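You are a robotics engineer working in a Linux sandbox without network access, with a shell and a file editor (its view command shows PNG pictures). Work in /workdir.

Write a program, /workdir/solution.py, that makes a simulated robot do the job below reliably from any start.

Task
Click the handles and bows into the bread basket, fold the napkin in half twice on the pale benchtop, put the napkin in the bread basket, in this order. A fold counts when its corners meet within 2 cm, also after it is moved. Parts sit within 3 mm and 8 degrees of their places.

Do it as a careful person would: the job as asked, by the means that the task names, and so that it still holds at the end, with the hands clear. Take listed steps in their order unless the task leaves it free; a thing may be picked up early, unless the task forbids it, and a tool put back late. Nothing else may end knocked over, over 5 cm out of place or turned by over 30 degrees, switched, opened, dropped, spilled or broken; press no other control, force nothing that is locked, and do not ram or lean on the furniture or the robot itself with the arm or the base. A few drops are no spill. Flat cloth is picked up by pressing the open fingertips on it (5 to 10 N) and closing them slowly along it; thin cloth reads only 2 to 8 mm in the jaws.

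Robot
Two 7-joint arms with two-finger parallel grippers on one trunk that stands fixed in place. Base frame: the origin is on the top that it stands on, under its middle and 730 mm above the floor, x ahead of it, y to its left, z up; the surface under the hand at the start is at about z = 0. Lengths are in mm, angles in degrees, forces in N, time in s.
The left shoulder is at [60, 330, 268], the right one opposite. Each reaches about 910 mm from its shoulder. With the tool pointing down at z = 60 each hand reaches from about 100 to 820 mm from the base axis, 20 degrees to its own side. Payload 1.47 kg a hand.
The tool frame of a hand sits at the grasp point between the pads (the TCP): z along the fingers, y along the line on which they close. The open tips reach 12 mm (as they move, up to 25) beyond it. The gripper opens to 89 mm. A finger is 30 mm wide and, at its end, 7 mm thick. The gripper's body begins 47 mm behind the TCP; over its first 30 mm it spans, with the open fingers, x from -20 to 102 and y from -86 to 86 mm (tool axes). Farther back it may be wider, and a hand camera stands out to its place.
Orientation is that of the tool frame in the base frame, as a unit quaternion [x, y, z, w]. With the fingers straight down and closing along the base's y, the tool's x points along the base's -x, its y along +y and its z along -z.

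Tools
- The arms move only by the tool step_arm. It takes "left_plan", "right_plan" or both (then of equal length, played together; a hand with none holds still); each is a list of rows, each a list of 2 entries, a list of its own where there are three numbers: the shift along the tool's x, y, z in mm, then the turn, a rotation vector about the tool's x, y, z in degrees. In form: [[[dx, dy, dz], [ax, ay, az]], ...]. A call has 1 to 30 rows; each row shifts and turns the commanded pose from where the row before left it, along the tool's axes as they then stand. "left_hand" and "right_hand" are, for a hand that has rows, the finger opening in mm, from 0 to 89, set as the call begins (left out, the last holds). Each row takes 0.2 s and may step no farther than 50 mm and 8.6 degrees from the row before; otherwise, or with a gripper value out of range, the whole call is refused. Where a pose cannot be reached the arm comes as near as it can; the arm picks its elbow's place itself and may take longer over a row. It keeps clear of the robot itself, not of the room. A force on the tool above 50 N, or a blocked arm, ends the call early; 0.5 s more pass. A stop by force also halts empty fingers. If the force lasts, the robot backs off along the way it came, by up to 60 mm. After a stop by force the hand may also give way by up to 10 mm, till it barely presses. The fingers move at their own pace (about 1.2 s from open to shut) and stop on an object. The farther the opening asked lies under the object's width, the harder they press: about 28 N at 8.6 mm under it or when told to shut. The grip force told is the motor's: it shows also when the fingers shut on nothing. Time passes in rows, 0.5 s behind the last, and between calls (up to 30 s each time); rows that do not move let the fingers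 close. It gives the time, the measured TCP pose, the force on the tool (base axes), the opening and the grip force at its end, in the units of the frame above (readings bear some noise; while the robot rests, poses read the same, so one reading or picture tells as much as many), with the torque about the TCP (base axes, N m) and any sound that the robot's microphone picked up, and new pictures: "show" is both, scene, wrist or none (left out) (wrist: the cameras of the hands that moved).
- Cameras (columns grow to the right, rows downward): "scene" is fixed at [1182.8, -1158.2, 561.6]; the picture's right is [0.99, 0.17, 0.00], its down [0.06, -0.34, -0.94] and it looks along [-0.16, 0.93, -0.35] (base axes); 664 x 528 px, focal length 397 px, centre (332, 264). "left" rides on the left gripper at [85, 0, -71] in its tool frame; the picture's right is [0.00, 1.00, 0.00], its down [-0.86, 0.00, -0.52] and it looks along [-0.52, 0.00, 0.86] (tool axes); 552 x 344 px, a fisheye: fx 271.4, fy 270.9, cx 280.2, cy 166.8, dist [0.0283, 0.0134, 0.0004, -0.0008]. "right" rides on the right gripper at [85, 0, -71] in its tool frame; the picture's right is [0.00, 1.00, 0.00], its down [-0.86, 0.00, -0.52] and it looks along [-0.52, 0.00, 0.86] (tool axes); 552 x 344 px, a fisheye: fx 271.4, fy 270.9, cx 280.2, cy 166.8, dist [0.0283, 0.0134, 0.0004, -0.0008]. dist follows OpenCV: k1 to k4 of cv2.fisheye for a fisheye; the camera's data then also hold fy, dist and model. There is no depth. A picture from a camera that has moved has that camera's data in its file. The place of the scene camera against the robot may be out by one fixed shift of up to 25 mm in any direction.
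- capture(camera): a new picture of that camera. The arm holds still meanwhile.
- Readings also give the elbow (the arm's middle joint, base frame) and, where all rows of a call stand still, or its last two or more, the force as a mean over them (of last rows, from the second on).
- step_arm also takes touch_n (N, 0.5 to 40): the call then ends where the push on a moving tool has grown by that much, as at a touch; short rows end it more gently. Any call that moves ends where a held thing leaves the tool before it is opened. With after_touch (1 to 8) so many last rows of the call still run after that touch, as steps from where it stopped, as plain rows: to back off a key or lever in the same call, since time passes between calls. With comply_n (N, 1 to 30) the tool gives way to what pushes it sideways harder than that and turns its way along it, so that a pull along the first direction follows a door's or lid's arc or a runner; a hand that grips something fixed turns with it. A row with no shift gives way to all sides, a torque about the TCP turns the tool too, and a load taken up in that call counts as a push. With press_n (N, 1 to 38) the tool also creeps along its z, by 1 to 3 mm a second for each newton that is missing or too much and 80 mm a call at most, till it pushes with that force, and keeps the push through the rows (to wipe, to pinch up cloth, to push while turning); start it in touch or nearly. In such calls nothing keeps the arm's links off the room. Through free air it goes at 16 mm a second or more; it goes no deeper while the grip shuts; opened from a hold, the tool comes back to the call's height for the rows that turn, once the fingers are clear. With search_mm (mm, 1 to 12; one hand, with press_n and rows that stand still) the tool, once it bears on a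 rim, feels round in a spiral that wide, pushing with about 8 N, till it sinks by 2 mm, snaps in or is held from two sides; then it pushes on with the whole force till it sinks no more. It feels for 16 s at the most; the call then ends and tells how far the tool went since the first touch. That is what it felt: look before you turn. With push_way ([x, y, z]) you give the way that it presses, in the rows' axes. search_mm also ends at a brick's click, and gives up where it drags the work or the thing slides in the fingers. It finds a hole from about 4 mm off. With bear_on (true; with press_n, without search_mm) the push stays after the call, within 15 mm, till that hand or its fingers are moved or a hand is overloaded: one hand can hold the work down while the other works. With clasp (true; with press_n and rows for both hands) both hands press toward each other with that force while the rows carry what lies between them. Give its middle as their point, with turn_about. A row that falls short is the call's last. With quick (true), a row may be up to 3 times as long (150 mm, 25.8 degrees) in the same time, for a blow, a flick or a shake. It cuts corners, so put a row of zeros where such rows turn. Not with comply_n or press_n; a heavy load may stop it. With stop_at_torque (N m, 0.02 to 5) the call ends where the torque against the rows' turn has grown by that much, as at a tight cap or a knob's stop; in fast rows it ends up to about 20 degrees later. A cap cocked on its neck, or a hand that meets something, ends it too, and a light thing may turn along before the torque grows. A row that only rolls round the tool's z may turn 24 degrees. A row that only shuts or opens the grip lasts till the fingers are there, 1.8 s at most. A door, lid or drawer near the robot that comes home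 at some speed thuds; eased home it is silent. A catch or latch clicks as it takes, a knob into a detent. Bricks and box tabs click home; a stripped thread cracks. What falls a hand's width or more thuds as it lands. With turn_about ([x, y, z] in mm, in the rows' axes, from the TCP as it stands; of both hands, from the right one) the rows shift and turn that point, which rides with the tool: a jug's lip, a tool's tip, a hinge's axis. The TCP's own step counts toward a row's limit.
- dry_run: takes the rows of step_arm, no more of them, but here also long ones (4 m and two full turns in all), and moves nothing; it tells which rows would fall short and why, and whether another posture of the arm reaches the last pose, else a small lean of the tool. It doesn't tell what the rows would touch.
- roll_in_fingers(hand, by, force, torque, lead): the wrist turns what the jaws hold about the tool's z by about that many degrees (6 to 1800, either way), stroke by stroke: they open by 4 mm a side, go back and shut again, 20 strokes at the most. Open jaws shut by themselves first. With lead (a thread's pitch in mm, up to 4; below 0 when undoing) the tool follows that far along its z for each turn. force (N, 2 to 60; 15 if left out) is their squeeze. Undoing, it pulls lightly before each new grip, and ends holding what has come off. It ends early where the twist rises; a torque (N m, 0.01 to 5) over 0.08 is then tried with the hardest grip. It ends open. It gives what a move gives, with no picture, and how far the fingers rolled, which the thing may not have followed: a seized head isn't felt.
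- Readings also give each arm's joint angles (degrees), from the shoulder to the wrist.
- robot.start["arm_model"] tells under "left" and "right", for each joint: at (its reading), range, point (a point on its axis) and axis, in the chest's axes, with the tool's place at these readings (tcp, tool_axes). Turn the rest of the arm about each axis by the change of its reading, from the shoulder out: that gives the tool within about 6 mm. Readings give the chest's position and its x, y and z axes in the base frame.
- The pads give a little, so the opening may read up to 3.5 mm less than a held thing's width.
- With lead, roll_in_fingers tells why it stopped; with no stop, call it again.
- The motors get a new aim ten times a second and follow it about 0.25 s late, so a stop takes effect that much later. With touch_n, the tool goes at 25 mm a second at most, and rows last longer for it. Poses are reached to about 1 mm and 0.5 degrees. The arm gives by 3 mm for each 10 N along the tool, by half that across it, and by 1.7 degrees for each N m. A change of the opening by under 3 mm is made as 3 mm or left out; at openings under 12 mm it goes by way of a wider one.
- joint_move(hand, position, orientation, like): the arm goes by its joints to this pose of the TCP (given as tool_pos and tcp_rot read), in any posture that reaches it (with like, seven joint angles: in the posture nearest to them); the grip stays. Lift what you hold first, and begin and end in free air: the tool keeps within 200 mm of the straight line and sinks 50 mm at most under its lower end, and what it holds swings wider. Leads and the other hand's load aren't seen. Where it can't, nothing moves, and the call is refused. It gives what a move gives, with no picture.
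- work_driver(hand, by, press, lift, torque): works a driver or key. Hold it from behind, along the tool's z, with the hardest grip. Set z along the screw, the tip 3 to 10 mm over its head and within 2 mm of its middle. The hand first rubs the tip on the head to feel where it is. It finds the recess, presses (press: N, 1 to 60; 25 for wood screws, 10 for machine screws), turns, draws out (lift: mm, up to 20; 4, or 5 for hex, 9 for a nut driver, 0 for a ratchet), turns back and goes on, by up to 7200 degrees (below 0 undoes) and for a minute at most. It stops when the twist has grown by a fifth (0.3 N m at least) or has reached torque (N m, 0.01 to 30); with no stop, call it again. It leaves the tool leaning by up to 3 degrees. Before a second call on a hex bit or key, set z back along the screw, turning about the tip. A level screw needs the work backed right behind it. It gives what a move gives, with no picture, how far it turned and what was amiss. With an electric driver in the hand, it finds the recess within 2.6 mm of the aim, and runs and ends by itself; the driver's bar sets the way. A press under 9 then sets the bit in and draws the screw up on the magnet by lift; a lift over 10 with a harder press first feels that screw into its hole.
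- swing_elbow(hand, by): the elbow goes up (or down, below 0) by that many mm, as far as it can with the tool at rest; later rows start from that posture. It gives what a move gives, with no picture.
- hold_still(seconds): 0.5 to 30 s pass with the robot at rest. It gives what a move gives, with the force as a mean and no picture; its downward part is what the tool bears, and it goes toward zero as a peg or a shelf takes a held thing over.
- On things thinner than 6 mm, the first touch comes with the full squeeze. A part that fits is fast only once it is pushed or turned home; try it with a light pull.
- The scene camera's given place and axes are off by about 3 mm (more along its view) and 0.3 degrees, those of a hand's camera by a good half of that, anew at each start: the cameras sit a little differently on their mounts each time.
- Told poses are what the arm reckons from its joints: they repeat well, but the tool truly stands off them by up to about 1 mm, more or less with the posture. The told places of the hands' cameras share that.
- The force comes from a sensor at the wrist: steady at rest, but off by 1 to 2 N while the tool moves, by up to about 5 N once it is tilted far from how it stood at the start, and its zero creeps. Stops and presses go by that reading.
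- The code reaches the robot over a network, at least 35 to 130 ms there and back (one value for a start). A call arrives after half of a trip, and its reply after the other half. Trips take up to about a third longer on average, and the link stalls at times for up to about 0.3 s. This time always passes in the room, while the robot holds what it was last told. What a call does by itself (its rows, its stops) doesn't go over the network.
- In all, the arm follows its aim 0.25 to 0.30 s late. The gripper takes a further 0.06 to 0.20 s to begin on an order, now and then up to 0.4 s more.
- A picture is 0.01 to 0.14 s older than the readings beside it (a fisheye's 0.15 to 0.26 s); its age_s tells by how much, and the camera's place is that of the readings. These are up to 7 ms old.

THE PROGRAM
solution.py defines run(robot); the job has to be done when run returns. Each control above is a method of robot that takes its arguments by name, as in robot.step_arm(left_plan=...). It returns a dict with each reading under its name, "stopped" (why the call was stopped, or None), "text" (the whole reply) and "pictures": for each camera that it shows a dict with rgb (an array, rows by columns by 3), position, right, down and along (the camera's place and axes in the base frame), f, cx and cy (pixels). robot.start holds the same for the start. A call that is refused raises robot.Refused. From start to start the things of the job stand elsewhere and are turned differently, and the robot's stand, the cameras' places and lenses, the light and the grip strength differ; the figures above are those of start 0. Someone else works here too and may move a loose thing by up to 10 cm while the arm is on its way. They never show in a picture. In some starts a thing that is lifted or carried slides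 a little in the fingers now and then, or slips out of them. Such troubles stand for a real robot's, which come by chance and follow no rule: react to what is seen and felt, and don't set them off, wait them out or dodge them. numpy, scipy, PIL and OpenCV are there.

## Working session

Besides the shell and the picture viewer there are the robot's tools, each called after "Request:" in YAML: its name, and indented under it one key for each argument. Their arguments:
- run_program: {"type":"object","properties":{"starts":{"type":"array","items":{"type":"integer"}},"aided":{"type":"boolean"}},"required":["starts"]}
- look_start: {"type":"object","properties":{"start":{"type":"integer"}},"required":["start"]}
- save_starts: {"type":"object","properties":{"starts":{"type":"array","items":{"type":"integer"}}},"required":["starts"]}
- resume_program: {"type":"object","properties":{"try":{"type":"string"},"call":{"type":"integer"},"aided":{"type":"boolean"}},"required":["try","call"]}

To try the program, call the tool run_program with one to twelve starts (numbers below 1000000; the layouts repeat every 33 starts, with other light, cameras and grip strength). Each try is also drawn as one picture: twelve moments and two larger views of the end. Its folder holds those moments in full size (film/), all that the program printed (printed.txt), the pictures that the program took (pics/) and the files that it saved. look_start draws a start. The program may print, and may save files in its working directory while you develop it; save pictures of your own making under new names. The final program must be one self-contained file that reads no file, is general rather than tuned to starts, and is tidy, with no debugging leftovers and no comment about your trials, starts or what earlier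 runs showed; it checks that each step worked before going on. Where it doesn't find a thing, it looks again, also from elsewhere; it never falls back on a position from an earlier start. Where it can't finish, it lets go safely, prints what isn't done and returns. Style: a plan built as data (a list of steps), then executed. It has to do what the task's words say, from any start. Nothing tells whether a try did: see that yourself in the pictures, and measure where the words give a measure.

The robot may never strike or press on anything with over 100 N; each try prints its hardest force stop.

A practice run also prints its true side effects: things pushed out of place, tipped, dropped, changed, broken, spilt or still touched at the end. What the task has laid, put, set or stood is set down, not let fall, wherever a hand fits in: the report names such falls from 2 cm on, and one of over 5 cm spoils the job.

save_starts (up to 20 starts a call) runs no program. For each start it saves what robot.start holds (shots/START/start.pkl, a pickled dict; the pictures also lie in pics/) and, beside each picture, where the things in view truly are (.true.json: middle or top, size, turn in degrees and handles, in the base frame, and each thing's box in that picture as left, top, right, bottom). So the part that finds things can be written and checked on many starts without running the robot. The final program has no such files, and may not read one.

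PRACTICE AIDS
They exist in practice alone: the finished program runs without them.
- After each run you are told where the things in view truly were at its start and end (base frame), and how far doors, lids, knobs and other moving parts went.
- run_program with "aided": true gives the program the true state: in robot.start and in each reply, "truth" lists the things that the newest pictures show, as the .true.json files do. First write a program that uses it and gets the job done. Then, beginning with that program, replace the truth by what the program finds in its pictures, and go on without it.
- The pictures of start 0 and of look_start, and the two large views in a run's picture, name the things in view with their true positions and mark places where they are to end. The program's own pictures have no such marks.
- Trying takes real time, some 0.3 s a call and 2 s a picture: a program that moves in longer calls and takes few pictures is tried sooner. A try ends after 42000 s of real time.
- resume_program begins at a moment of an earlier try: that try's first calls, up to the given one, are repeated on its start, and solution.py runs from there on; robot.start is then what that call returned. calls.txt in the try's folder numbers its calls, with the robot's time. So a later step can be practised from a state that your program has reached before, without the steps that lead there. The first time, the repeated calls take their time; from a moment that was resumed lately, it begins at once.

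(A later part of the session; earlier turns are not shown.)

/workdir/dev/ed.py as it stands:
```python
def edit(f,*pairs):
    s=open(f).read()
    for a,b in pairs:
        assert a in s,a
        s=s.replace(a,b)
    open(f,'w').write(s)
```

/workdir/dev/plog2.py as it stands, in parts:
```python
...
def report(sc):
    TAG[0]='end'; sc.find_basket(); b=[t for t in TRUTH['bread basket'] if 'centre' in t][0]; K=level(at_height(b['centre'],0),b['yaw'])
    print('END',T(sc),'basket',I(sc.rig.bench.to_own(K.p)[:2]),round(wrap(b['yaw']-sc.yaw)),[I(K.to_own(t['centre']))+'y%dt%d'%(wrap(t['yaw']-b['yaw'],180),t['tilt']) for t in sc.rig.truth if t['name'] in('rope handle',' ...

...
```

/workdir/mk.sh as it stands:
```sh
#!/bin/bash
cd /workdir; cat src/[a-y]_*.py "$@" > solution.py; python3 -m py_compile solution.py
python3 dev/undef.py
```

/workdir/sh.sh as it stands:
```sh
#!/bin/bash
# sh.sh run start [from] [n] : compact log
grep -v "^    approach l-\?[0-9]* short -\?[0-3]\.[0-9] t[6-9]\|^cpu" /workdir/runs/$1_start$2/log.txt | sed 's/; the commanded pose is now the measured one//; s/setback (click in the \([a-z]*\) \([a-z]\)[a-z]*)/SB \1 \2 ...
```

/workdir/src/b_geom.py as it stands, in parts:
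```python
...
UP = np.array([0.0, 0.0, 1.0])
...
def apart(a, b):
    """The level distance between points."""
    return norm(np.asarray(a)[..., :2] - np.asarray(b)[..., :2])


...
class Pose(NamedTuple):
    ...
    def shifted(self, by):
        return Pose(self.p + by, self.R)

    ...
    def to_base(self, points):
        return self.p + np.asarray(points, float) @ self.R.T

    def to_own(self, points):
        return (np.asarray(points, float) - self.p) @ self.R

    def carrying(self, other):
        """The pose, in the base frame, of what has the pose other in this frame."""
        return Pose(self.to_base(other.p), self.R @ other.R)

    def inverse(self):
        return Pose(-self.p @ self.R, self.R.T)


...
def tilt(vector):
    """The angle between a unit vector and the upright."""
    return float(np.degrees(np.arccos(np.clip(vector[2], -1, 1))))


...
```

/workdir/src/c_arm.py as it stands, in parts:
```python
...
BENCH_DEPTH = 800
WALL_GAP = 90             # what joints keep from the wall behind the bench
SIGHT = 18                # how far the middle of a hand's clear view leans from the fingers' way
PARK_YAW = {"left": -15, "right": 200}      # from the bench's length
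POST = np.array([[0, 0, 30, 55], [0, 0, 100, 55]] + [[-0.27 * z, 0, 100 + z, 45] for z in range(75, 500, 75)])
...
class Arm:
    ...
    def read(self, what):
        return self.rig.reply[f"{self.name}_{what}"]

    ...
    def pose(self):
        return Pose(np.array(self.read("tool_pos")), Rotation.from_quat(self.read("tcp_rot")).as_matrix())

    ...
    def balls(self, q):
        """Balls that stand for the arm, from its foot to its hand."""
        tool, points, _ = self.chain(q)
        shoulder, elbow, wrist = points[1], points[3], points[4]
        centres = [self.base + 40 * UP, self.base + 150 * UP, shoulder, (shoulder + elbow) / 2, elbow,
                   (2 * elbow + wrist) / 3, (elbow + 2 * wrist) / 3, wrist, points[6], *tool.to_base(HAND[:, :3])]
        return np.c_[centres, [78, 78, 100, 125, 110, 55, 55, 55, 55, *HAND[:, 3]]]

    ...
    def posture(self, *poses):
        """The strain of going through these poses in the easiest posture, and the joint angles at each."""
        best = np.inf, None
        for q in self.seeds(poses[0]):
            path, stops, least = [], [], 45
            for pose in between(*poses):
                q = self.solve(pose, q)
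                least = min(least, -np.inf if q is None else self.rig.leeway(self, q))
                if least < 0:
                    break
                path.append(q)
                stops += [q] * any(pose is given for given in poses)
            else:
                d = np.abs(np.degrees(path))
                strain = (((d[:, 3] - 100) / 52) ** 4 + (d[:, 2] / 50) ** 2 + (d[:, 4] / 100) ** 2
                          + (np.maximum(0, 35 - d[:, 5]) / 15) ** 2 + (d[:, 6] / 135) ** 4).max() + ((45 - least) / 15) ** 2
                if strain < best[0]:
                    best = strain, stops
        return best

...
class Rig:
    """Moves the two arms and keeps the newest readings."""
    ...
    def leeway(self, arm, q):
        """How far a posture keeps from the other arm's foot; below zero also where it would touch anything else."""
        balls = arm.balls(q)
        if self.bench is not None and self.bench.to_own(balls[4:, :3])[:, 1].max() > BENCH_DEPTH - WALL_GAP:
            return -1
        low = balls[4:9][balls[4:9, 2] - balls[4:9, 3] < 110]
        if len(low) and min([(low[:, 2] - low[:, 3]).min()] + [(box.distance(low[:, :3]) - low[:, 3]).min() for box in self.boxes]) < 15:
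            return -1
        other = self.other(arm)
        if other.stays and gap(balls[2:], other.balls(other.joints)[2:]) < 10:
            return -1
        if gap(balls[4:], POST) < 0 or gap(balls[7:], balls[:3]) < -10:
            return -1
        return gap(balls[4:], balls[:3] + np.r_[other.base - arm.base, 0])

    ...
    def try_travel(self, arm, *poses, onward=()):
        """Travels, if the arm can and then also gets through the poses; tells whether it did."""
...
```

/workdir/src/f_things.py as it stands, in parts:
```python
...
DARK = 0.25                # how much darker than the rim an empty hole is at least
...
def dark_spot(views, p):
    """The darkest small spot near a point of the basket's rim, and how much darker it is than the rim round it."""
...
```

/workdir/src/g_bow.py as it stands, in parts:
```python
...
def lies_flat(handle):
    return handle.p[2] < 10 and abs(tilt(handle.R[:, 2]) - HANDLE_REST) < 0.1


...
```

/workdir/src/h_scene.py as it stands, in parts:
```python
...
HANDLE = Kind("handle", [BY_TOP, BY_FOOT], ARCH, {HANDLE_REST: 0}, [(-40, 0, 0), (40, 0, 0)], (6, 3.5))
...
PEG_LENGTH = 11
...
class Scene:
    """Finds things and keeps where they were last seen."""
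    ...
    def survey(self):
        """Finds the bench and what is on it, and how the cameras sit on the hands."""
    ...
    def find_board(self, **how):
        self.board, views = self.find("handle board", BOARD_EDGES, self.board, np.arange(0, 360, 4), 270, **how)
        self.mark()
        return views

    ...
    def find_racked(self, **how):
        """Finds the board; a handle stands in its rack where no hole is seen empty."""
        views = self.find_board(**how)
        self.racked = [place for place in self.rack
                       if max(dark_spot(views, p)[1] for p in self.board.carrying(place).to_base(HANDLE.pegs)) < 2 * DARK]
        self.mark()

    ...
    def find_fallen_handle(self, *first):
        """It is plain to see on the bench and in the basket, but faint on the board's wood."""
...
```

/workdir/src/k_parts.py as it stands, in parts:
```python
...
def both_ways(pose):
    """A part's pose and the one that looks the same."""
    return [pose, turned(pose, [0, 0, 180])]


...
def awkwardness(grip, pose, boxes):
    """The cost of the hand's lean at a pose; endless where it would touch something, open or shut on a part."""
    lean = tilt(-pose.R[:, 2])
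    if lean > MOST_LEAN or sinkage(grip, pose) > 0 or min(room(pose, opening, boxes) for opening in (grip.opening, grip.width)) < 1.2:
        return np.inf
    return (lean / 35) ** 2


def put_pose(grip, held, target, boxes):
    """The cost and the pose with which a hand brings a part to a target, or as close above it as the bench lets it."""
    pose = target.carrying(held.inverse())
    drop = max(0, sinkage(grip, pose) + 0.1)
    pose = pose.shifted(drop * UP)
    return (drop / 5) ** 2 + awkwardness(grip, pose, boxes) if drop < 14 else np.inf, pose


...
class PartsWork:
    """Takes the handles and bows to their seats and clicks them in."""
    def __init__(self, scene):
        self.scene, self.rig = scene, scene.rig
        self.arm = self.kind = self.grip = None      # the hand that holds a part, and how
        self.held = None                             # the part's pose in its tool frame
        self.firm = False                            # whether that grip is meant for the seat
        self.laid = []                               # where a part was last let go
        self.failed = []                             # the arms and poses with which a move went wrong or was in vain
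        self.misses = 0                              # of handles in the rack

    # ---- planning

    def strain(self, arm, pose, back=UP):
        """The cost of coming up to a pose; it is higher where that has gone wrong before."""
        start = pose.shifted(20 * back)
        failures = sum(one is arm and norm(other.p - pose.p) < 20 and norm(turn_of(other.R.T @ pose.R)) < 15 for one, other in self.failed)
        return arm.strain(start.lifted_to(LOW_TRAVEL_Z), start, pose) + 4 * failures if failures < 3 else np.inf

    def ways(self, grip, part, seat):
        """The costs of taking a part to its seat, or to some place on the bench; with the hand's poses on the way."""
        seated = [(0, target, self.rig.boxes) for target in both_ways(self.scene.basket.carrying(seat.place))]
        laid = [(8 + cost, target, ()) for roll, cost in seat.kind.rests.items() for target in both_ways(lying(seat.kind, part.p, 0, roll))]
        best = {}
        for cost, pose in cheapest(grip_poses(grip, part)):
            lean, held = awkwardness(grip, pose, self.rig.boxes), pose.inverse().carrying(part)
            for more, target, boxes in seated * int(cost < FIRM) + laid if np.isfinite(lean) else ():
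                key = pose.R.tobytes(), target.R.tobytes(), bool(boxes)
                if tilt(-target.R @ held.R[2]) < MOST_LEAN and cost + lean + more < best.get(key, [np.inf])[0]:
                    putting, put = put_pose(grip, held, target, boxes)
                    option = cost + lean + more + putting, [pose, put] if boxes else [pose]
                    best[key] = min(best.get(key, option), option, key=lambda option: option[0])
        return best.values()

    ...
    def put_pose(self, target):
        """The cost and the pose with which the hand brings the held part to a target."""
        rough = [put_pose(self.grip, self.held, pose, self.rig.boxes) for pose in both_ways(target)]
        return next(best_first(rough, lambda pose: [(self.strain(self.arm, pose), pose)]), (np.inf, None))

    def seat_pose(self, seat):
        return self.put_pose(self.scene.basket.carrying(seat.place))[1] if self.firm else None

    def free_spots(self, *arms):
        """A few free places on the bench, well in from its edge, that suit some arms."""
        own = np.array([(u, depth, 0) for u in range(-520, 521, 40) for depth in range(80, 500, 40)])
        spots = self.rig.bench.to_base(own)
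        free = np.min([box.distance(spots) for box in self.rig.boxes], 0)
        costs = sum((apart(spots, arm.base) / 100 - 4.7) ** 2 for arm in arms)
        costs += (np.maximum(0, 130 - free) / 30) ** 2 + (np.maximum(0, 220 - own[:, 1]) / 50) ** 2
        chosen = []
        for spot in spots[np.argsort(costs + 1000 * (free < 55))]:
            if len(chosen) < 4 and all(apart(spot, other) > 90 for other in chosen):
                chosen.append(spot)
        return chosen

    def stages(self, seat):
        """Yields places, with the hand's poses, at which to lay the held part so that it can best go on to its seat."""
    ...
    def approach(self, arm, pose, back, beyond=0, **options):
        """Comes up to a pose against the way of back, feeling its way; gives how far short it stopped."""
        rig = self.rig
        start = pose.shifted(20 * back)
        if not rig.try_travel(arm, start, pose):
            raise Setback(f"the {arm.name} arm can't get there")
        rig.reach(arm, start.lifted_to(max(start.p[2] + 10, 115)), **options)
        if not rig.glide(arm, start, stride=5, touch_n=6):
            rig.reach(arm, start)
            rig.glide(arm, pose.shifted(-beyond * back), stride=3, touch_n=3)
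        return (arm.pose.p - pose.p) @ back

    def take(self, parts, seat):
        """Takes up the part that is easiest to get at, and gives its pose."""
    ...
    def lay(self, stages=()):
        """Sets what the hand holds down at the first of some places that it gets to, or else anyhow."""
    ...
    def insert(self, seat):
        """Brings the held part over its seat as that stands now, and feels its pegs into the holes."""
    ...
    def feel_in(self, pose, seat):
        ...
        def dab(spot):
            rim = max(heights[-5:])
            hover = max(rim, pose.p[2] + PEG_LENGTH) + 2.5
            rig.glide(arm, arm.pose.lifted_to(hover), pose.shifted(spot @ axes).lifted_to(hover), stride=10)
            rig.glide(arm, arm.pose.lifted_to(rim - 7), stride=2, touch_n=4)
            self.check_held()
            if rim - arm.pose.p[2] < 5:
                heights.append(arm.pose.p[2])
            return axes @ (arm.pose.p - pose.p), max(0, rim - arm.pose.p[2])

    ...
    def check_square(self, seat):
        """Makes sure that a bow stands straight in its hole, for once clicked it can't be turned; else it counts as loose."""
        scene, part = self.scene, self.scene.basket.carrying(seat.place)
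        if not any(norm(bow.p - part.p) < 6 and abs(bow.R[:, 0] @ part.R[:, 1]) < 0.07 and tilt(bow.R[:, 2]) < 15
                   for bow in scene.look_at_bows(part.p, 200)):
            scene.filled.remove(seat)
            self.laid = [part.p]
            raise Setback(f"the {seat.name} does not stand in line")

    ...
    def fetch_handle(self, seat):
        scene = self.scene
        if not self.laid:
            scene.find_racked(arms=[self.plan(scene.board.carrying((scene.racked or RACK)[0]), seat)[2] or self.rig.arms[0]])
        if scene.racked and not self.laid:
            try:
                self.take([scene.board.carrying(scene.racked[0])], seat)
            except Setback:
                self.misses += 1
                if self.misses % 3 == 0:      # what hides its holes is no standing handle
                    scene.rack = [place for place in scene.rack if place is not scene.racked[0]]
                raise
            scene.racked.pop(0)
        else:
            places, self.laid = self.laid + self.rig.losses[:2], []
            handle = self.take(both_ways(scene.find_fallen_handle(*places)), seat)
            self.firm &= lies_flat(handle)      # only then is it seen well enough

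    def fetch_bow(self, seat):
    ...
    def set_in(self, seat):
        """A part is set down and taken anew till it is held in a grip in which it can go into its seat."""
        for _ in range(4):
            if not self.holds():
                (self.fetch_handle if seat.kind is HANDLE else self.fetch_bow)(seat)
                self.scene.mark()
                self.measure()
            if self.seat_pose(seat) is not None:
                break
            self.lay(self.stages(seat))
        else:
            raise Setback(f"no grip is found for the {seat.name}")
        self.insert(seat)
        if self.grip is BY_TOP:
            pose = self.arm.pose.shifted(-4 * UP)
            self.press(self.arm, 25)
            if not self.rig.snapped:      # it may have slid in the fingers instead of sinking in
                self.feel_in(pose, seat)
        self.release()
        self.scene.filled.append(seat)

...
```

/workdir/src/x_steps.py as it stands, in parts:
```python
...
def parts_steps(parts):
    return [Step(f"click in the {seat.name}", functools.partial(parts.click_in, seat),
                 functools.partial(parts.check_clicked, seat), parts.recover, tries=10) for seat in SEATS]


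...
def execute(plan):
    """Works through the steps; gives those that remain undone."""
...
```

```bash
cd /workdir; cat src/d_view.py src/e_napsee.py
```

```text
# ---------------------------------------------------------------- pictures

CAMERA = Pose(np.array([85, 0, -71]), np.array([[0, -0.857, -0.515], [1, 0, 0], [0, -0.515, 0.857]]))      # in the tool frame


class View:
    """A hand camera's picture with its place."""

    def __init__(self, picture, opening, mount=level([0, 0, 0], 0)):
        self.rgb = picture["rgb"].astype(np.float32)
        self.eye = Pose(np.array(picture["position"], float),
                        np.transpose([picture["right"], picture["down"], picture["along"]])).carrying(mount)
        self.focal = np.array([picture["f"], picture.get("fy", picture["f"])])
        self.centre = np.array([picture["cx"], picture["cy"]])
        self.dist = picture["dist"]
        self.tones = np.dstack([log_ratio(self.rgb, 1, 2), np.log(self.rgb.mean(-1) + 6)])      # warmth and brightness
        self.free = np.ones(self.rgb.shape[:2], np.float32)      # where the hand itself isn't in the way
        half, tip, tool = opening / 2, tip_depth(opening), self.eye.carrying(CAMERA.inverse())
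        finger = [(x, y, z) for x in (-16, 16) for y, z in ((half, tip), (half + 8, tip), (half, -40), (half + 20, -25))]
        knuckle = [(x, y, z) for x in (-22, 22) for y, z in ((half, -28), (half + 20, -30), (0, -50), (52 + opening / 3, -58), (0, -70))]
        for part, side in itertools.product((finger, knuckle), (1, -1)):
            self.hide(tool.to_base(np.multiply(part, [1, side, 1])))

    def hide(self, points):
        """Leaves out the part of the picture that some points span."""
        hull = cv2.convexHull(self.pixels(points).astype(np.int32))
        cv2.polylines(cv2.fillPoly(self.free, [hull], 0), [hull], True, 0, 10)

    def spread(self, angle):
        return 1 + sum(k * angle ** (2 * i + 2) for i, k in enumerate(self.dist))

    def pixels(self, points):
        own = self.eye.to_own(points)
        off = norm(own[..., :2]) + 1e-9
        angle = np.arctan2(off, own[..., 2])
        return self.centre + self.focal * own[..., :2] * (angle * self.spread(angle) / off)[..., None]

    def rays(self, pixels):
        flat = (np.asarray(pixels, float) - self.centre) / self.focal
        off = angle = norm(flat) + 1e-9
        for _ in range(6):
            angle = off / self.spread(angle)
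        own = np.concatenate([flat * (np.sin(angle) / off)[..., None], np.cos(angle)[..., None]], -1)
        return own @ self.eye.R.T

    def on_level(self, pixels, z):
        rays = self.rays(pixels)
        return self.eye.p + rays * ((z - self.eye.p[2]) / np.minimum(rays[..., 2:], -1e-3))

    def sample(self, points, image=None):
        """The picture's values at a grid of points; zero outside it."""
        at = self.pixels(points).astype(np.float32)
        return cv2.remap(self.rgb if image is None else image, at[..., 0], at[..., 1], cv2.INTER_LINEAR)


class Plan:
    """A level grid of points, for redrawing views as seen from straight above."""

    def __init__(self, frame, size, cell):
        self.frame, self.cell = frame, cell
        self.half = np.array(size) / 2
        x, y = np.meshgrid(*(np.arange(-h, h + cell / 2, cell) for h in self.half))
        self.points = frame.to_base(np.dstack([x, y, 0 * x]))

    def place(self, column_row):
        flat = np.asarray(column_row, float) * self.cell - self.half
        return self.frame.to_base(np.concatenate([flat, 0 * flat[..., :1]], -1))

    def index(self, points):
        return (self.frame.to_own(points)[..., :2] + self.half) / self.cell

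    def disc(self, radius):
        size = 2 * round(radius / self.cell) + 1
        return cv2.getStructuringElement(cv2.MORPH_ELLIPSE, (size, size))

    def grow(self, mask, radius):
        change = cv2.dilate if radius > 0 else cv2.erode
        return change(mask.astype(np.uint8), self.disc(abs(radius))) > 0

    def draw(self, views):
        """Each point's colour from the view that is nearest to it, and where any view shows it."""
        rgb, best = np.zeros(self.points.shape, np.float32), np.full(self.points.shape[:2], np.inf)
        for view in views:
            far = np.where(view.sample(self.points, view.free) > 0.99, norm(self.points - view.eye.p), np.inf)
            rgb[far < best] = view.sample(self.points)[far < best]
            best = np.minimum(best, far)
        return rgb, np.isfinite(best)


def log_ratio(rgb, over, under):
    return np.log((rgb[..., over] + 6) / (rgb[..., under] + 6))


def blur(image, sigma):
    return cv2.GaussianBlur(np.asarray(image, np.float32), (0, 0), sigma)


def largest(mask):
    labels, count = ndimage.label(mask)
    return labels == 1 + np.argmax(np.bincount(labels.ravel(), minlength=2)[1:]) if count else mask


# ---------------------------------------------------------------- seeing the napkin

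NAPKIN = 306              # its side
CHECK = NAPKIN / 32       # the side of a square of its gingham


class Corner(NamedTuple):
    p: np.ndarray
    inward: float         # heading of the line that halves it
    parity: int           # neighbouring corners differ in it
    score: float


class Cloth:
    """The napkin's outline and corners, as some views show them."""

    def __init__(self, views, frame, size=(620, 620), cell=1.5):
        self.plan = plan = Plan(frame.lifted_to(2), size, cell)
        rgb, self.seen = plan.draw(views)
        blue = blur(log_ratio(rgb, 2, 0), 0.7)
        dots = np.where(plan.grow(self.seen, -4), blur(blue, 2.5 / cell) - blur(blue, 7 / cell), 0)
        lit = rgb.sum(-1) > 0.22 * np.median(rgb.sum(-1)[self.seen])
        dots = lit & (dots > 0.07) & (blue > np.median(blue[self.seen]) + 0.05) & (log_ratio(rgb, 2, 1) > -0.05)
        dots &= ~plan.grow(log_ratio(rgb, 0, 1) > np.median(log_ratio(rgb, 0, 1)[self.seen]) + 0.3, 7)
        core = largest(plan.grow(plan.grow(plan.grow(dots, 14), -26), 12))
        if core.sum() * cell ** 2 < 6000:
            raise Setback("the napkin is not in view")
        ring = plan.grow(core, 45) & ~plan.grow(core, 20) & self.seen & lit
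        bench, dark = np.median(blue[ring]), np.percentile(blue[core], 88)
        self.tone = np.where(self.seen & lit & plan.grow(core, 25), (blue - bench) / (dark - bench), 0).clip(0, 1.1)
        pale = np.percentile(self.tone[plan.grow(core, -5)], 12)
        mask = largest(plan.grow(plan.grow((self.tone > max(0.55 * pale, 0.07)) | core, -3), 3))
        self.mask = ndimage.binary_fill_holes(plan.grow(plan.grow(mask, 8), -8))
        contour = max(cv2.findContours(self.mask.astype(np.uint8), cv2.RETR_EXTERNAL, cv2.CHAIN_APPROX_NONE)[0], key=len)
        self.outline = plan.place(contour[:, 0])
        self.area = self.mask.sum() * cell ** 2
        self.middle = plan.points[self.mask].mean(0)
        self.whole = self.seen[plan.grow(self.mask, 8)].all() and not self.mask[[0, -1]].any() and not self.mask[:, [0, -1]].any()

    def covers(self, points):
        column, row = np.moveaxis(self.plan.index(points), -1, 0)
        return ndimage.map_coordinates(self.mask, [row, column], order=0)

    def rectangle(self, yaw):
        """The pose and size of the tightest rectangle round the napkin, with its x axis near a heading."""
        def extent(angle):
            own = level([0, 0, 0], angle).to_own(self.outline)[:, :2]
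            return np.percentile(own, 4, 0), np.percentile(own, 96, 0)

        angle = min(yaw + np.arange(-45, 45, 0.5), key=lambda angle: np.subtract(*extent(angle)).prod())
        low, high = extent(angle)
        return level(turn([0, 0, angle]) @ at_height((low + high) / 2, 0), angle), high - low

    def pinch_near(self, point):
        """A pinch near a point of the rim, with both fingertips on the cloth and its ridge along the weave."""
        inner = self.plan.points[self.plan.grow(self.mask, -LIP + 3)]
        p = inner[apart(inner, point).argmin()]
        down, across = np.gradient(blur(self.tone, 1))
        near = apart(self.plan.points, p) < 22
        weave = np.degrees(np.angle(((across + 1j * down)[near] ** 4).sum())) / 4 + heading(self.plan.frame.R[:, 0])
        rim = heading(self.outline[apart(self.outline, p).argmin()] - p) + 90
        return Pinch(at_height(p, 0), rim + wrap(weave - rim, 90))

    def corners(self):
        """The places where the outline and the checks look like a corner of the napkin, best first."""
        plan, reach = self.plan, round(30 / self.plan.cell)
        image = (np.sqrt(self.tone) * 0.5 + self.mask * 0.25 + self.tone * 0.25).astype(np.float32)
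        x, y = np.meshgrid(*[np.arange(-reach, reach + 1) * plan.cell] * 2)
        best, kind = np.zeros(image.shape, np.float32), np.zeros(image.shape + (2,), int)
        padded = np.pad(image, reach)
        for angle, phases in itertools.product(range(0, 360, 8), itertools.product((0, 1), (0, 1))):
            sides = [x * way(angle + a)[0] + y * way(angle + a)[1] for a in (-45, 45)]
            a, b = ((side // CHECK + phase + 1) % 2 for side, phase in zip(sides, phases))
            model = blur((0.5 + 0.1 * (a + b) + 0.3 * a * b) * (sides[0] > 0) * (sides[1] > 0), 1.6 / plan.cell)
            weight = np.exp(-(np.hypot(sides[0] - 6, sides[1] - 6) / 21) ** 4).astype(np.float32)
            weight /= weight.sum()
            model = model - (model * weight).sum()
            if phases == (0, 0):
                mean = cv2.matchTemplate(padded, weight, cv2.TM_CCORR)
                spread = np.sqrt(np.maximum(cv2.matchTemplate(padded ** 2, weight, cv2.TM_CCORR) - mean ** 2, 0.01))
            match = cv2.matchTemplate(padded, model * weight, cv2.TM_CCORR) / spread / np.sqrt((model ** 2 * weight).sum())
            kind[match > best] = angle, sum(phases) % 2
            best = np.maximum(best, match)
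        best[~plan.grow(plan.grow(self.seen, -10) & self.mask, 8)] = 0
        peaks = np.argwhere((best == ndimage.maximum_filter(best, 2 * reach + 1)) & (best > 0.7))
        found = [Corner(plan.points[r, c], heading(plan.frame.R[:, 0]) + kind[r, c, 0], kind[r, c, 1], best[r, c]) for r, c in peaks]
        return sorted(found, key=lambda corner: -corner.score)


def meeting(eyes, points):
    """The point nearest to the lines from some eyes through some points, and how far it misses them."""
    across = [np.eye(3) - np.outer(ray, ray) for ray in unit(np.array(points) - eyes)]
    p = np.linalg.solve(sum(across), sum(A @ eye for A, eye in zip(across, eyes)))
    return p, max(norm(A @ (p - eye)) for A, eye in zip(across, eyes))


def cloth_height(views, p):
    """How high the cloth lies at a place: there its checks agree best between the views."""
    patch = Plan(level(at_height(p, 0), 0), (28, 28), 1).points

    def likeness(z):
        images = [log_ratio(view.sample(patch + z * UP), 2, 0).ravel() for view in views
                  if view.sample(patch + z * UP, view.free).min() > 0.9]
        matches = [unit(a - a.mean()) @ unit(b - b.mean()) for a, b in itertools.combinations(images, 2)]
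        return np.mean(matches or [-1])

    return max(range(-4, 40), key=likeness)


def agreeing(views, frame, size=(620, 620)):
    """The corners that two or more views show at the same place; the cleanest and flattest first."""
    sightings, found = [], []
    for view in views:
        with contextlib.suppress(Setback):
            sightings += [(corner, view.eye.p) for corner in Cloth([view], frame, size).corners()]
    for first, _ in sorted(sightings, key=lambda sighting: -sighting[0].score):
        same = [(corner, eye) for corner, eye in sightings if corner.parity == first.parity
                and abs(wrap(corner.inward - first.inward)) < 20 and apart(corner.p, first.p) < 18]
        if len(same) > 1 and all(apart(first.p, corner.p) > 25 for corner in found):
            corners, eyes = zip(*same)
            p, miss = meeting(np.array(eyes), [corner.p for corner in corners])
            inward = first.inward + np.mean([wrap(corner.inward - first.inward) for corner in corners])
            score = np.mean([corner.score for corner in corners]) - 0.004 * max(0, p[2] - 5)
            if miss < 4 and score > 0.9:
                bulk = cloth_height(views, p + 40 * way(inward))
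                found.append(Corner(at_height(p, 0), inward, first.parity, score - 0.003 * max(0, bulk - 9)))
    return sorted(found, key=lambda corner: -corner.score)
```

View /workdir/runs/105_start113/film/07_368s.png

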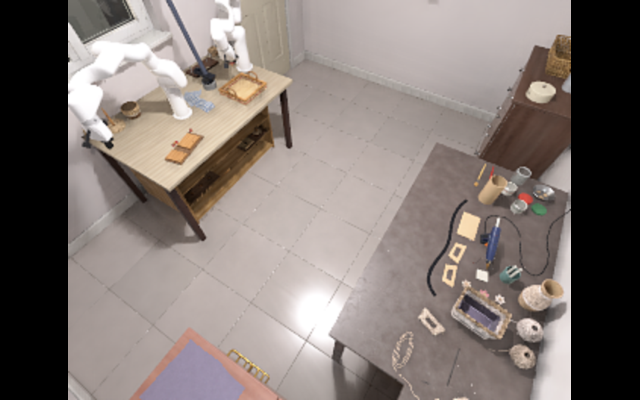

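```bash
cd /workdir; cat dev/plog2.py dev/p3.py; cat dev/dbg.py; ./sh.sh 105 113 1 90
```

```text
def lam(P): return tilt(-P.R[:,2])*np.sign(-P.R[2,0])
def after(cls,name,fn):
    old=getattr(cls,name)
    def new(self,*a,**k):
        TAG[0]=name; r=old(self,*a,**k)
        try: fn(self,r,*a,**k)
        except Exception as e: print('logerr',name,repr(e))
        return r
    setattr(cls,name,new)
def T(W): return '%.0f'%W.rig.reply['t']
def herr(h):
    ts=TRUTH.get('rope handle',[]); c=h.to_base([0,0,21.5]); t=min(ts,key=lambda t:norm(t['centre']-c))
    return 't%.0f(%d) d%s y%.0f at%s'%(tilt(h.R[:,2]),t['tilt'],F(t['centre']-c),wrap(t['yaw']+90-heading(h.R[:,0]),180),I(t['centre']))
def gname(g): return [k for k in ('BY_TOP','BY_FOOT','BY_LOOPS','BY_STEM') if globals()[k] is g][0][3:].lower()
after(PartsWork,'take',lambda W,part,parts,seat:print(' ',T(W),'take',gname(W.grip),W.arm.name[0],'l%.0f'%lam(W.arm.pose),'hold',I([W.held.to_base(W.grip.point)[0],24-W.held.to_base(W.grip.point)[2]]),'o',W.arm.opening,berr(part) if W.kind is not HANDLE else herr(part) if W.grip is BY_FOOT else '','firm'*int(W.firm)))
_m=PartsWork.measure
def measure(W):
    h=W.held; TAG[0]='measure'; _m(W)
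    try:
        if W.grip is BY_LOOPS: LOG[-1].update(prior=tuple(h),held=tuple(W.held)); print('   measure',F(W.held.p-h.p),berr(W.arm.pose.carrying(W.held)),'firm'*int(W.firm))
    except Exception as e: print('logerr measure',repr(e))
PartsWork.measure=measure
after(PartsWork,'approach',lambda W,r,arm,pose,back,**k:print('    approach l%.0f short %.1f'%(lam(pose),r),'t%.0f'%tilt(arm.pose.carrying(W.held).R[:,2]) if W.arm else '') if abs(r)>1.5 or 'beyond' in k else None)
after(PartsWork,'lay',lambda W,r,*st:print('   laid',W.laid and I(W.rig.bench.to_own(W.laid[0])[:2])))
_f=PartsWork.feel_in
def feel_in(W,pose,seat):
    g=W.rig.glide; Z=[]; axes=(W.scene.basket.R@seat.place.R).T[:2]
    def glide(arm,*p,**k):
        r=g(arm,*p,**k)
        if k.get('touch_n')==4: Z.append(np.r_[axes@(arm.pose.p-pose.p),arm.pose.p[2]-pose.p[2]])
        return r
    W.rig.glide=glide
    try: return _f(W,pose,seat)
    finally:
        del W.rig.glide; OUT.setdefault('dabs',[]).append((seat.name,Z))
        try: print('   dabs',T(W),len(Z),' '.join(F(z) for z in Z[:2]+Z[2:][-3:]),'o',W.arm.opening,'basket',err('bread basket',W.scene.basket))
        except Exception as e: print('logerr dabs',repr(e))
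PartsWork.feel_in=feel_in
after(PartsWork,'press',lambda W,r,arm,*p:print('   pressed',p[-1],T(W),W.rig.snapped,'dz %.1f'%(arm.pose.carrying(W.held).p[2]-46) if W.arm else 'z %.0f'%arm.pose.p[2]))
after(Scene,'look_at_bows',lambda S,r,place,d:print('   see',[berr(b) for b in r]) if d!=200 or place[2]>50 else None)
after(Scene,'fallen_handle_near',lambda S,r,place,d,*a:print('   fallen',d,herr(r)) if d<300 else None)
_sw=Rig.swing_to
def swing_to(R,arm,pose,*o):
    try: _sw(R,arm,pose,*o)
    except Setback as e: print('   sw',e,np.degrees(arm.joints).round().tolist()); raise
Rig.swing_to=swing_to
def report(sc):
    TAG[0]='end'; sc.find_basket(); b=[t for t in TRUTH['bread basket'] if 'centre' in t][0]; K=level(at_height(b['centre'],0),b['yaw'])
    print('END',T(sc),'basket',I(sc.rig.bench.to_own(K.p)[:2]),round(wrap(b['yaw']-sc.yaw)),[I(K.to_own(t['centre']))+'y%dt%d'%(wrap(t['yaw']-b['yaw'],180),t['tilt']) for t in sc.rig.truth if t['name'] in('rope handle','twine bow')])

_c2=Rig.call; LIMIT=[900]
def _lim(self,control,**a):
    if self.reply['t']>LIMIT[0]: LIMIT[0]=1e9; raise TimeoutError('limit')
    return _c2(self,control,**a)
Rig.call=_lim
@logged
def run(robot):
    rig=Rig(robot); sc=Scene(rig); TAG[0]='survey'; sc.survey(); W=PartsWork(sc); rng=np.random.default_rng(int(abs(robot.start['pictures']['left']['rgb'].astype(int).sum())))
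    fetch=W.fetch_handle; n=[0]; k=rng.integers(1,3)
    def fetch_handle(seat):
        fetch(seat); n[0]+=1
        if n[0]==k:
            arm=W.arm; f=rng.choice([0,0.3,0.6,1.0]); p=sc.board.p*(1-f)+sc.basket.p*f
            if f: rig.travel(arm,arm.easiest(at_height(p,220),heading(p-arm.base)))
            rig.wait(arm,2,opening=40); rig.wait(arm,1,opening=0); rig.losses=[at_height(arm.pose.p,0)]; print('DROP',f)
    W.fetch_handle=fetch_handle
    left=execute(parts_steps(W)); report(sc)
# ---- dev helpers
import pickle, time
np.set_printoptions(precision=1,suppress=True,linewidth=170)
def extra(l):
    return [x[:200] for x in l['text'].split('\n') if not x.startswith(('left_','right_','t:','chest')) and 'joints allow' not in x and 'stops so far' not in x]
def say(arm,tag=''):
    l=arm.rig.reply
    print(tag,arm.name[0],'t',l['t'],'p',arm.pose.p,'F',arm.force,'o',arm.opening,'g',arm.read('gripper_force'),extra(l) or '')
def true_bench(truth):
    t=[t for t in truth if t['name']=='pale benchtop'][0]
    f=level(t['top'],t['yaw']); return level(f.to_base([0,-400,0]),t['yaw'])
def find(truth,name): return [t for t in truth if t['name']==name]
def true_basket(truth):
    t=[t for t in truth if t['name']=='bread basket' and 'centre' in t][0]
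    return level(at_height(t['centre'],0),t['yaw'])
def nap(rig,cam='scene',tag='',quiet=False):
    for c in [cam,'scene','right','left']:
        T=rig.robot.capture(camera=c)['truth']; t=find(T,'napkin')
        if t: break
    t=t[0]; c=np.array(t['own_corners'])
    if not quiet: print('  NAP',tag,rig.bench.to_own(c).round().astype(int).tolist(),'open',t['lies_open'],'top',t['top_z'],'sides',norm(c-np.roll(c,-1,0)).round().astype(int).tolist())
    return c
def lookdown(rig,target,h=430,arms=None,alone=True):
    best=None
    for arm in arms or rig.arms:
        for y in range(0,360,30):
            R=pointing(y,-31); c=np.array([target[0],target[1],h])+way(y)*h*0.25
            P=Pose(c-R@[85,0,-71],R); s=arm.strain(P)
            if best is None or s<best[0]: best=(s,arm,P)
    rig.travel(best[1],best[2],alone=alone); return best[1]
MODEL={'left': {'at': [27.25, 6.54, 11.41, 88.71, -1.3, 84.89, -141.3], 'range': [[-175.0, 175.0], [-116.0, 118.0], [-175.0, 175.0], [-3.0, 181.0], [-175.0, 175.0], [-95.0, 178.0], [-175.0, 175.0]], 'point': [[60.0, 330.0, 0.0], [60.0, 330.0, 0.0], [89.7, 314.7, 291.1], [130.4, 282.1, 285.3], [403.1, 65.8, 331.9], [403.1, 65.8, 331.9], [462.4, 18.3, 234.9]], 'axis': [[0.0, 0.0, -1.0], [0.4579, 0.889, 0.0], [-0.1012, 0.0521, -0.9935], [0.6235, 0.7815, -0.0225], [-0.7773, 0.6227, 0.0892], [0.6252, 0.7804, 0.0], [0.0001, -0.0001, 1.0]], 'slides': [False, False, False, False, False, False, False], 'tcp': [462.4, 18.3, 85.1], 'tool_axes': [[-1.0, 0.0, 0.0001], [0.0, 1.0, 0.0001], [-0.0001, 0.0001, -1.0]]}, 'right': {'at': [-62.59, -25.86, 42.03, 118.72, 17.11, 81.45, 153.72], 'range': [[-175.0, 175.0], [-116.0, 118.0], [-175.0, 175.0], [-3.0, 181.0], [-175.0, 175.0], [-95.0, 178.0], [-175.0, 175.0]], 'point': [[60.0, -330.0, 0.0], [60.0, -330.0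, 0.0], [1.2, -216.5, 263.7], [48.5, -231.5, 280.7], [372.5, -365.2, 303.2], [372.5, -365.2, 303.2], [440.7, -398.8, 206.2]], 'axis': [[0.0, 0.0, 1.0], [0.8878, 0.4603, 0.0], [-0.2008, 0.3873, 0.8998], [0.3821, 0.8767, -0.2921], [0.8876, -0.4362, -0.1482], [0.4409, 0.8975, -0.0011], [0.0, -0.0012, -1.0]], 'slides': [False, False, False, False, False, False, False], 'tcp': [440.7, -399.0, 56.4], 'tool_axes': [[-1.0, -0.0021, 0.0], [-0.0021, 1.0, -0.0012], [0.0, -0.0012, -1.0]]}}
def resumed(robot,bench=None):
    robot.start.setdefault('arm_model',MODEL)
    if 'left_tool_pos' not in robot.start:
        r=robot.hold_still(seconds=0.5); r.pop('pictures',None); robot.start.update(r)
    rig=Rig(robot)
    T=sum([robot.capture(camera=c)['truth'] for c in ('scene','left','right')],[]) if bench is None else None
    rig.bench=true_bench(T) if bench is None else level(level(bench[:2]+[0],bench[2]).to_base([0,-400,0]),bench[2])
    return rig
LOG=[]
def hook(rig):
    cap=rig.robot.capture
    def see(arm):
        r=cap(camera=arm.name); rig.truth=r.get('truth'); rig.pic=r['pictures'][arm.name]; return View(rig.pic)
    rig.see=see
def keep(rig,tag,**kw):
    LOG.append(dict(tag=tag,pic=rig.pic,truth=rig.truth,t=rig.reply['t'],bench=tuple(rig.bench),**kw)); pickle.dump(LOG,open('log.pkl','wb'))
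def tc(rig,tag=None):
    t=find(rig.truth,'napkin')[0]; c=np.array(t['own_corners'])
    if tag: print('  NAP',tag,rig.bench.to_own(c).round().astype(int).tolist(),t['lies_open'],'top',t['top_z'],'sides',norm(c-np.roll(c,-1,0)).round().astype(int).tolist())
    return c
_call=Rig.call; QUIET=False
def _loud(self,control,**a):
    r=_call(self,control,**a)
    if r['stopped'] and not (a.get('touch_n') and 'as was asked' in str(r['stopped'])) and 'it sank and bears' not in str(r['stopped']) and not (QUIET and 'left the tool' in r['stopped']): print('   !!',control,r['t'],r['stopped'][:150])
    return r
Rig.call=_loud
def guarded(fn):
    def run(robot):
        try: fn(robot)
        except Exception as e:
            import traceback; print('EXC',repr(e)[:200],[(f.name,f.lineno) for f in traceback.extract_tb(e.__traceback__)[1:]])
    return run
def cs(rig,tag,cam='left'):
    for c in (cam,'scene'):
        r=rig.robot.capture(camera=c); t=find(r['truth'],'napkin')
        if t: break
    c=rig.bench.to_own(np.array(t[0]['own_corners']))
    print(f'  {tag:8s}',str(c.round().astype(int).tolist()).replace(' ',''),'tips',[str(rig.bench.to_own(a.pose.to_base([0,0,25])).round().astype(int).tolist()).replace(' ','')+f'o{a.opening}' for a in rig.arms if not a.parked])
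    return c
  105 take top r l-0 hold [0,13] o 9.0  firm
DROP 0.6
SB left h: the handle has slipped
  136 take top r l0 hold [0,13] o 9.0  firm
    approach l0 short 10.9 t0
   dabs 161 1 [-0.2,-0.1,4.5] o 10.5
   pressed 25 166 True dz -0.8
DONE left handle
   fallen 230 t93(93) d[1.5,0.4,0.6] y0 at[277,-214,7]
  226 take foot r l-43 hold [-10,2] o 11.3 t93(93) d[1.5,0.4,0.6] y0 at[277,-214,7] firm
    approach l50 short 9.7 t0
   dabs 258 1 [0.7,0.2,2.5] o 14.0
    approach l0 short 0.1 
   pressed 38 290 True z 124
DONE right handle
      3    see []
  358 take loops l l-40 hold [6,4] o 38.2 t90(90) d[-0.9,1.1,0.8] y1 firm
   measure [0.5,0.3,0.4] t90(90) d[1.1,0.1,0.8] y0 firm
   measure [0.3,-0.5,0.5] t23(23) d[-0.1,0.2,0.7] y1 firm
    approach l50 short 9.4 t0
   dabs 392 5 [-0.3,0.5,8.0] [-0.4,-0.2,8.3] [0.3,-0.3,8.1] [1.1,0.1,9.6] [-1.5,1.2,2.5] o 46.8
   see ['t10(0) d[-2.2,-0.5,0.6] y0']
    approach l0 short -0.9 
   pressed 38 435 True z 86
DONE left bow
  470 take loops r l-42 hold [-12,2] o 37.8 t51(51) d[-1.3,0.2,1.2] y1 firm
   measure [0.0,0.1,0.3] t51(51) d[-1.4,0.4,1.1] y-0 firm
   measure [0.1,-0.5,0.1] t27(28) d[-0.1,0.0,2.1] y-0 firm
    approach l9 short 8.4 t0
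   dabs 508 4 [-0.4,-0.2,8.1] [-0.3,1.9,0.6] [4.6,1.1,8.5] [0.2,2.4,1.8] o 46.8
   see ['t11(0) d[-2.0,-0.9,0.6] y0']
    approach l0 short -0.9 
   pressed 38 543 True z 86
DONE middle bow
  571 take loops r l20 hold [6,-1] o 38.2 t180(180) d[-1.0,-0.1,0.4] y-2 
   measure [-0.1,0.4,0.1] t179(180) d[-0.6,-0.6,0.1] y-1 
    approach l-60 short -0.5 t100
   laid [-520,480]
  619 take loops r l20 hold [6,0] o 37.8 t180(180) d[-0.5,-0.5,0.5] y0 
   measure [0.3,-0.6,0.6] t179(180) d[-0.7,-0.2,0.4] y0 
    approach l-59 short -0.3 t100
   laid [-520,320]
  666 take loops r l20 hold [6,-1] o 38.2 t180(180) d[0.0,-0.5,0.4] y0 
   measure [0.6,-0.0,0.6] t179(180) d[-1.0,-0.0,0.3] y0 
   !! step_arm 670.1 stopped in row 2 (right hand): the arm was blocked
   !! joint_move 671.6 stopped (right hand): the force on the tool passed its limit at 50 N (the readings are from after the stop); the
   sw the right arm was held up: stopped (right hand): the force on the tool passed its limit at 50 N (the readings are from after the 
    approach l-60 short -0.2 t100
   laid [-520,320]
  716 take loops r l-60 hold [-15,7] o 38.2 t180(180) d[-0.4,0.2,-0.3] y0 
   measure [0.3,1.3,0.4] t179(180) d[-0.7,0.7,-0.5] y-1 
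   laid [-520,480]
SB right b: no grip is found for the right bow
  763 take loops r l-50 hold [-7,2] o 37.8 t90(90) d[-0.9,-0.1,1.3] y-0 firm
   measure [0.2,-0.7,1.1] t92(90) d[-0.9,0.2,1.7] y0 firm
   !! joint_move 769.5 stopped (right hand): the arm was blocked (forearm on something outside)
   sw the right arm was held up: stopped (right hand): the arm was blocked (forearm on something outside) [-40.0, -92.0, -40.0, 140.0, 
   !! joint_move 775.0 stopped (right hand): the arm was blocked
   sw the right arm was held up: stopped (right hand): the arm was blocked [-34.0, -88.0, -35.0, 144.0, -153.0, 70.0, 143.0]
   !! joint_move 777.1 stopped (right hand): the arm was blocked (forearm on something outside)
   sw the right arm was held up: stopped (right hand): the arm was blocked (forearm on something outside) [-36.0, -87.0, -33.0, 143.0, 
   measure [0.2,0.6,0.3] t60(58) d[-0.6,0.3,2.2] y-0 firm
    approach l42 short 9.0 t0
   dabs 828 5 [0.3,1.2,7.8] [-0.5,0.1,9.1] [-0.1,2.4,2.4] [4.5,1.5,8.9] [-0.6,2.2,2.4] o 46.8
   see ['t0(0) d[-0.8,-0.5,1.2] y1']
SB right b: the right bow does not stand in line
   see ['t0(0) d[-0.5,-0.4,1.1] y0']
  876 take loops r l10 hold [0,8] o 46.8 t0(0) d[-0.5,-0.4,1.1] y0 firm
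   measure [-0.0,0.1,-0.2] t2(0) d[0.2,0.5,0.5] y-0 firm
   measure [-0.0,-0.3,0.0] t26(28) d[-0.2,0.2,0.5] y-0 firm
    approach l8 short 10.4 t1
   dabs 898 2 [0.6,0.4,8.5] [-0.1,0.8,2.7] o 46.8
EXC TimeoutError('limit') [('run', 2134), ('execute', 1955), ('click_in', 1528), ('set_in', 1523), ('release', 1370), ('rise', 410), ('
```

```bash
cd /workdir; cat dev/ed.py; grep -n "DARK" src/f_things.py; cat > /tmp/e1.py <<'EOF'
exec(open('dev/ed.py').read())
edit('src/c_arm.py',
("WALL_GAP = 90             # what joints keep from the wall behind the bench\n",
 "WALL_GAP = 90             # what joints keep from the wall behind the bench\nCLUTTER = 560, 360        # the depth from which, and the height up to which, they keep off what stands along that wall\n"),
("""        if self.bench is not None and self.bench.to_own(balls[4:, :3])[:, 1].max() > BENCH_DEPTH - WALL_GAP:
            return -1
""","""        _, depth, z = self.bench.to_own(balls[4:, :3]).T
        if depth.max() > BENCH_DEPTH - WALL_GAP or ((depth > CLUTTER[0]) & (z < CLUTTER[1])).any():
            return -1
"""),
("""                d = np.abs(np.degrees(path))
                strain = (((d[:, 3] - 100) / 52) ** 4 + (d[:, 2] / 50) ** 2 + (d[:, 4] / 100) ** 2
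                          + (np.maximum(0, 35 - d[:, 5]) / 15) ** 2 + (d[:, 6] / 135) ** 4).max() + ((45 - least) / 15) ** 2
""","""                _, lift, swivel, elbow, twist, wrist, roll = np.degrees(path).T
                strain = ((np.minimum(0, lift + 45) / 15) ** 2 + (swivel / 50) ** 2 + ((elbow - 100) / 52) ** 4 + (twist / 100) ** 2
                          + (np.maximum(0, 35 - abs(wrist)) / 15) ** 2 + (roll / 135) ** 4).max() + ((45 - least) / 15) ** 2
"""))
edit('src/k_parts.py',
("""        self.misses = 0                              # of handles in the rack
""","""        self.misses = 0                              # of handles in the rack
        self.slants = []                             # of the present part against the fingers, each time that it was laid down again
"""),
("""            lean, held = awkwardness(grip, pose, self.rig.boxes), pose.inverse().carrying(part)
""","""            held = pose.inverse().carrying(part)
            lean = awkwardness(grip, pose, self.rig.boxes) + sum(6 * (abs(slant - tilt(held.R[:, 2])) < 6) for slant in self.slants)
"""),
("self.put_pose(self.scene.basket.carrying(seat.place))[1] if self.firm","self.put_pose(self.scene.basket.carrying(seat.place).shifted(2 * UP))[1] if self.firm"),
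("hover = max(rim, pose.p[2] + PEG_LENGTH) + 2.5","hover = max(rim + 2.5, pose.p[2] + PEG_LENGTH)"),
("for depth in range(80, 500, 40)])","for depth in range(80, 380, 40)])"),
("""        costs += (np.maximum(0, 130 - free) / 30) ** 2""","""        costs += sum(np.maximum(0, 380 - apart(spots, arm.base)) / 30 for arm in self.rig.arms) ** 2
        costs += (np.maximum(0, 130 - free) / 30) ** 2"""),
("""        if not rig.try_travel(arm, start, pose):
""","""        if not rig.try_travel(arm, start, pose):
            self.failed += [(arm, pose)] * 2
"""),
("if failures < 3 else np.inf","if failures < 2 else np.inf"),
("abs(bow.R[:, 0] @ part.R[:, 1]) < 0.07","abs(bow.R[:, 0] @ part.R[:, 1]) < 0.06"),
("""            handle = self.take(both_ways(scene.find_fallen_handle(*places)), seat)
            self.firm &= lies_flat(handle)      # only then is it seen well enough
""","""            scene.racked = list(scene.rack)      # unless it is found elsewhere
            handle = scene.find_fallen_handle(*places)
            scene.racked = racked
            handle = self.take(both_ways(handle), seat)
            self.firm &= lies_flat(handle)      # only then is it seen well enough
            self.rig.losses.clear()
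"""),
("places, self.laid = self.laid + self.rig.losses[:2], []","places, racked, self.laid = self.laid + self.rig.losses[:2], scene.racked, []"),
("""            self.lay(self.stages(seat))
""","""            self.slants.append(tilt(self.held.R[:, 2]))
            self.lay(self.stages(seat))
"""),
("""        self.insert(seat)
        if self.grip""","""        self.insert(seat)
        self.slants = []
        if self.grip"""))
edit('src/h_scene.py',
('''        """Finds the board; a handle stands in its rack where no hole is seen empty."""
        views = self.find_board(**how)
        self.racked = [place for place in self.rack
                       if max(dark_spot(views, p)[1] for p in self.board.carrying(place).to_base(HANDLE.pegs)) < 2 * DARK]
''','''        """Finds the board; a handle stands in its rack where no hole is seen empty. Of holes out of view nothing new is known."""
        views = self.find_board(**how)
        depths = [max(dark_spot(views, p)[1] for p in self.board.carrying(place).to_base(HANDLE.pegs)) for place in self.rack]
        self.racked = [place for place, depth in zip(self.rack, depths)
                       if depth < 0.4 and (depth > 0 or any(place is known for known in self.racked))]
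'''))
edit('src/x_steps.py',("parts.recover, tries=10)","parts.recover, tries=12)"))
EOF
python3 /tmp/e1.py; grep -n "bench is None\|rig.bench = \|\.bench," src/*.py; cat src/f_things.py | sed -n 40,86p
```

```text
def edit(f,*pairs):
    s=open(f).read()
    for a,b in pairs:
        assert a in s,a
        s=s.replace(a,b)
    open(f,'w').write(s)
11:DARK = 0.25                # how much darker than the rim an empty hole is at least
76:        sightings += [(view, hole, view.rays(view.pixels(p)) @ view.eye.R) for hole, (p, depth) in zip(HOLES, spots) if depth > DARK]
src/h_scene.py:100:                rig.bench = bench
    slopes = np.pad(slopes / np.maximum(weight, 1), [(reach, reach)] * 2 + [(0, 0)]).astype(np.float32)
    matches = []
    for yaw in yaws:
        R, model = turn([0, 0, yaw]), np.zeros((2 * reach + 1, 2 * reach + 1, 4), np.float32)
        column, row = (edges[:, :3] @ R.T / plan.cell + reach).round().astype(int).T[:2]
        np.add.at(model, (row, column), ((edges[:, 3:6] @ R.T)[:, :2, None] * edges[:, None, 6:]).reshape(-1, 4))
        matches.append((*cv2.minMaxLoc(cv2.matchTemplate(slopes, model, cv2.TM_CCORR))[1::2], yaw))
    _, at, yaw = max(matches)
    return refine(views, edges, level(plan.place(at), yaw + heading(frame.R[:, 0])))


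def refine(views, edges, pose):
    x = np.r_[pose.p[:2], heading(pose.R[:, 0])]
    for step in (5, 1.5):
        x = optimize.minimize(lambda x: -agreement(views, edges, level([*x[:2], 0], x[2]), step), x, method="Nelder-Mead",
                              options=dict(initial_simplex=x + step * np.eye(4, 3) * [1, 1, 0.4], xatol=0.03)).x
    pose = level([*x[:2], 0], x[2])
    return pose, agreement(views, edges, pose, 3)


def dark_spot(views, p):
    """The darkest small spot near a point of the basket's rim, and how much darker it is than the rim round it."""
    plan = Plan(level(p, 0), (24, 24), 0.25)
    images = [view.sample(plan.points, view.tones)[..., 1] for view in views if view.sample(plan.points, view.free).min() > 0.99]
    if not images:
        return p, 0
    image = np.mean(images, 0)
    depth = np.where(apart(plan.points, p) < 3.5, blur(image, 14) - blur(image, 6), -1)
    return plan.points[np.unravel_index(depth.argmax(), depth.shape)], depth.max()


def true_mount(views, basket):
    """Where a camera sits against its told place, from views of the basket's holes from several sides."""
    sightings = []
    for view in views:
        spots = [dark_spot([view], p) for p in refine([view], BASKET_EDGES, basket)[0].to_base(HOLES)]
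        sightings += [(view, hole, view.rays(view.pixels(p)) @ view.eye.R) for hole, (p, depth) in zip(HOLES, spots) if depth > DARK]

    def misses(x):
        mount, pose = Pose(x[:3], turn(x[3:6])), basket.carrying(level([x[6], x[7], 0], x[8]))
        own = [(view.eye.carrying(mount).to_own(pose.to_base(hole)), ray) for view, hole, ray in sightings]
        return np.r_[np.ravel([np.cross(p, ray) for p, ray in own]) / 0.7, x[:3] / 1.5, x[3:6] / 0.25, x[6:] / 20]

    x = optimize.least_squares(misses, np.zeros(9), loss="soft_l1").x
    return Pose(x[:3], turn(x[3:6]))
```

```bash
cd /workdir; cat > dev/p4.py <<'EOF'
@logged
def run(robot):
    rig=Rig(robot); sc=Scene(rig); TAG[0]='survey'; sc.survey(); W=PartsWork(sc)
    left=execute(parts_steps(W)); report(sc)
EOF
python3 - <<'EOF'
exec(open('dev/ed.py').read())
s=open('dev/plog2.py').read()
if 'refused' not in s:
    s+='''
_c3=Rig.call
def _ref(self,control,**a):
    try: return _c3(self,control,**a)
    except Setback as e: print('   refused',str(e)[24:150]); raise
Rig.call=_ref
'''
    open('dev/plog2.py','w').write(s)
EOF
./mk.sh dev/dbg.py dev/plog.py dev/plog2.py dev/p4.py; timeout 560 python3 dev/mockparts.py 0 4 14 17 2>&1 | tail -40
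```

```text
checked
  h r t0 l30 1;   h r t93 l-43 1;   b r t52 l-34 1;   b r t90 l-50 1;   b r t180 l30 0;lay t90 z24 [-440.  360.];  b r t90 l-40 1; 0 left 0 t 340 calls 203 cpu 22
  h r t0 l0 1;   h r t93 l7 0;layh [-40.  80.   9.];  h l t93 l-43 1;   b r t90 l-50 1;   b l t103 l25 0;lay t78 z11 [80. 80.];  b r t66 l-46 1;   b r t90 l20 0;lay t78 z11 [-40.  80.];  b r t66 l-46 1; 4 left 0 t 420 calls 247 cpu 24
  h r t0 l0 1;   h r t93 l-43 1;   b l t90 l-40 1;   b r t50 l-33 1;   b r t180 l-60 0;lay t90 z23 [-520.  320.];  b r t90 l-60 1; 14 left 0 t 342 calls 204 cpu 20
  h l t0 l0 1;   h l t93 l17 0;layh [520. 120.   9.];  h l t93 l-43 1;   b l t0 l0 1;   b l t90 l-30 1;   b l t90 l-40 1; 17 left 0 t 333 calls 199 cpu 25
```

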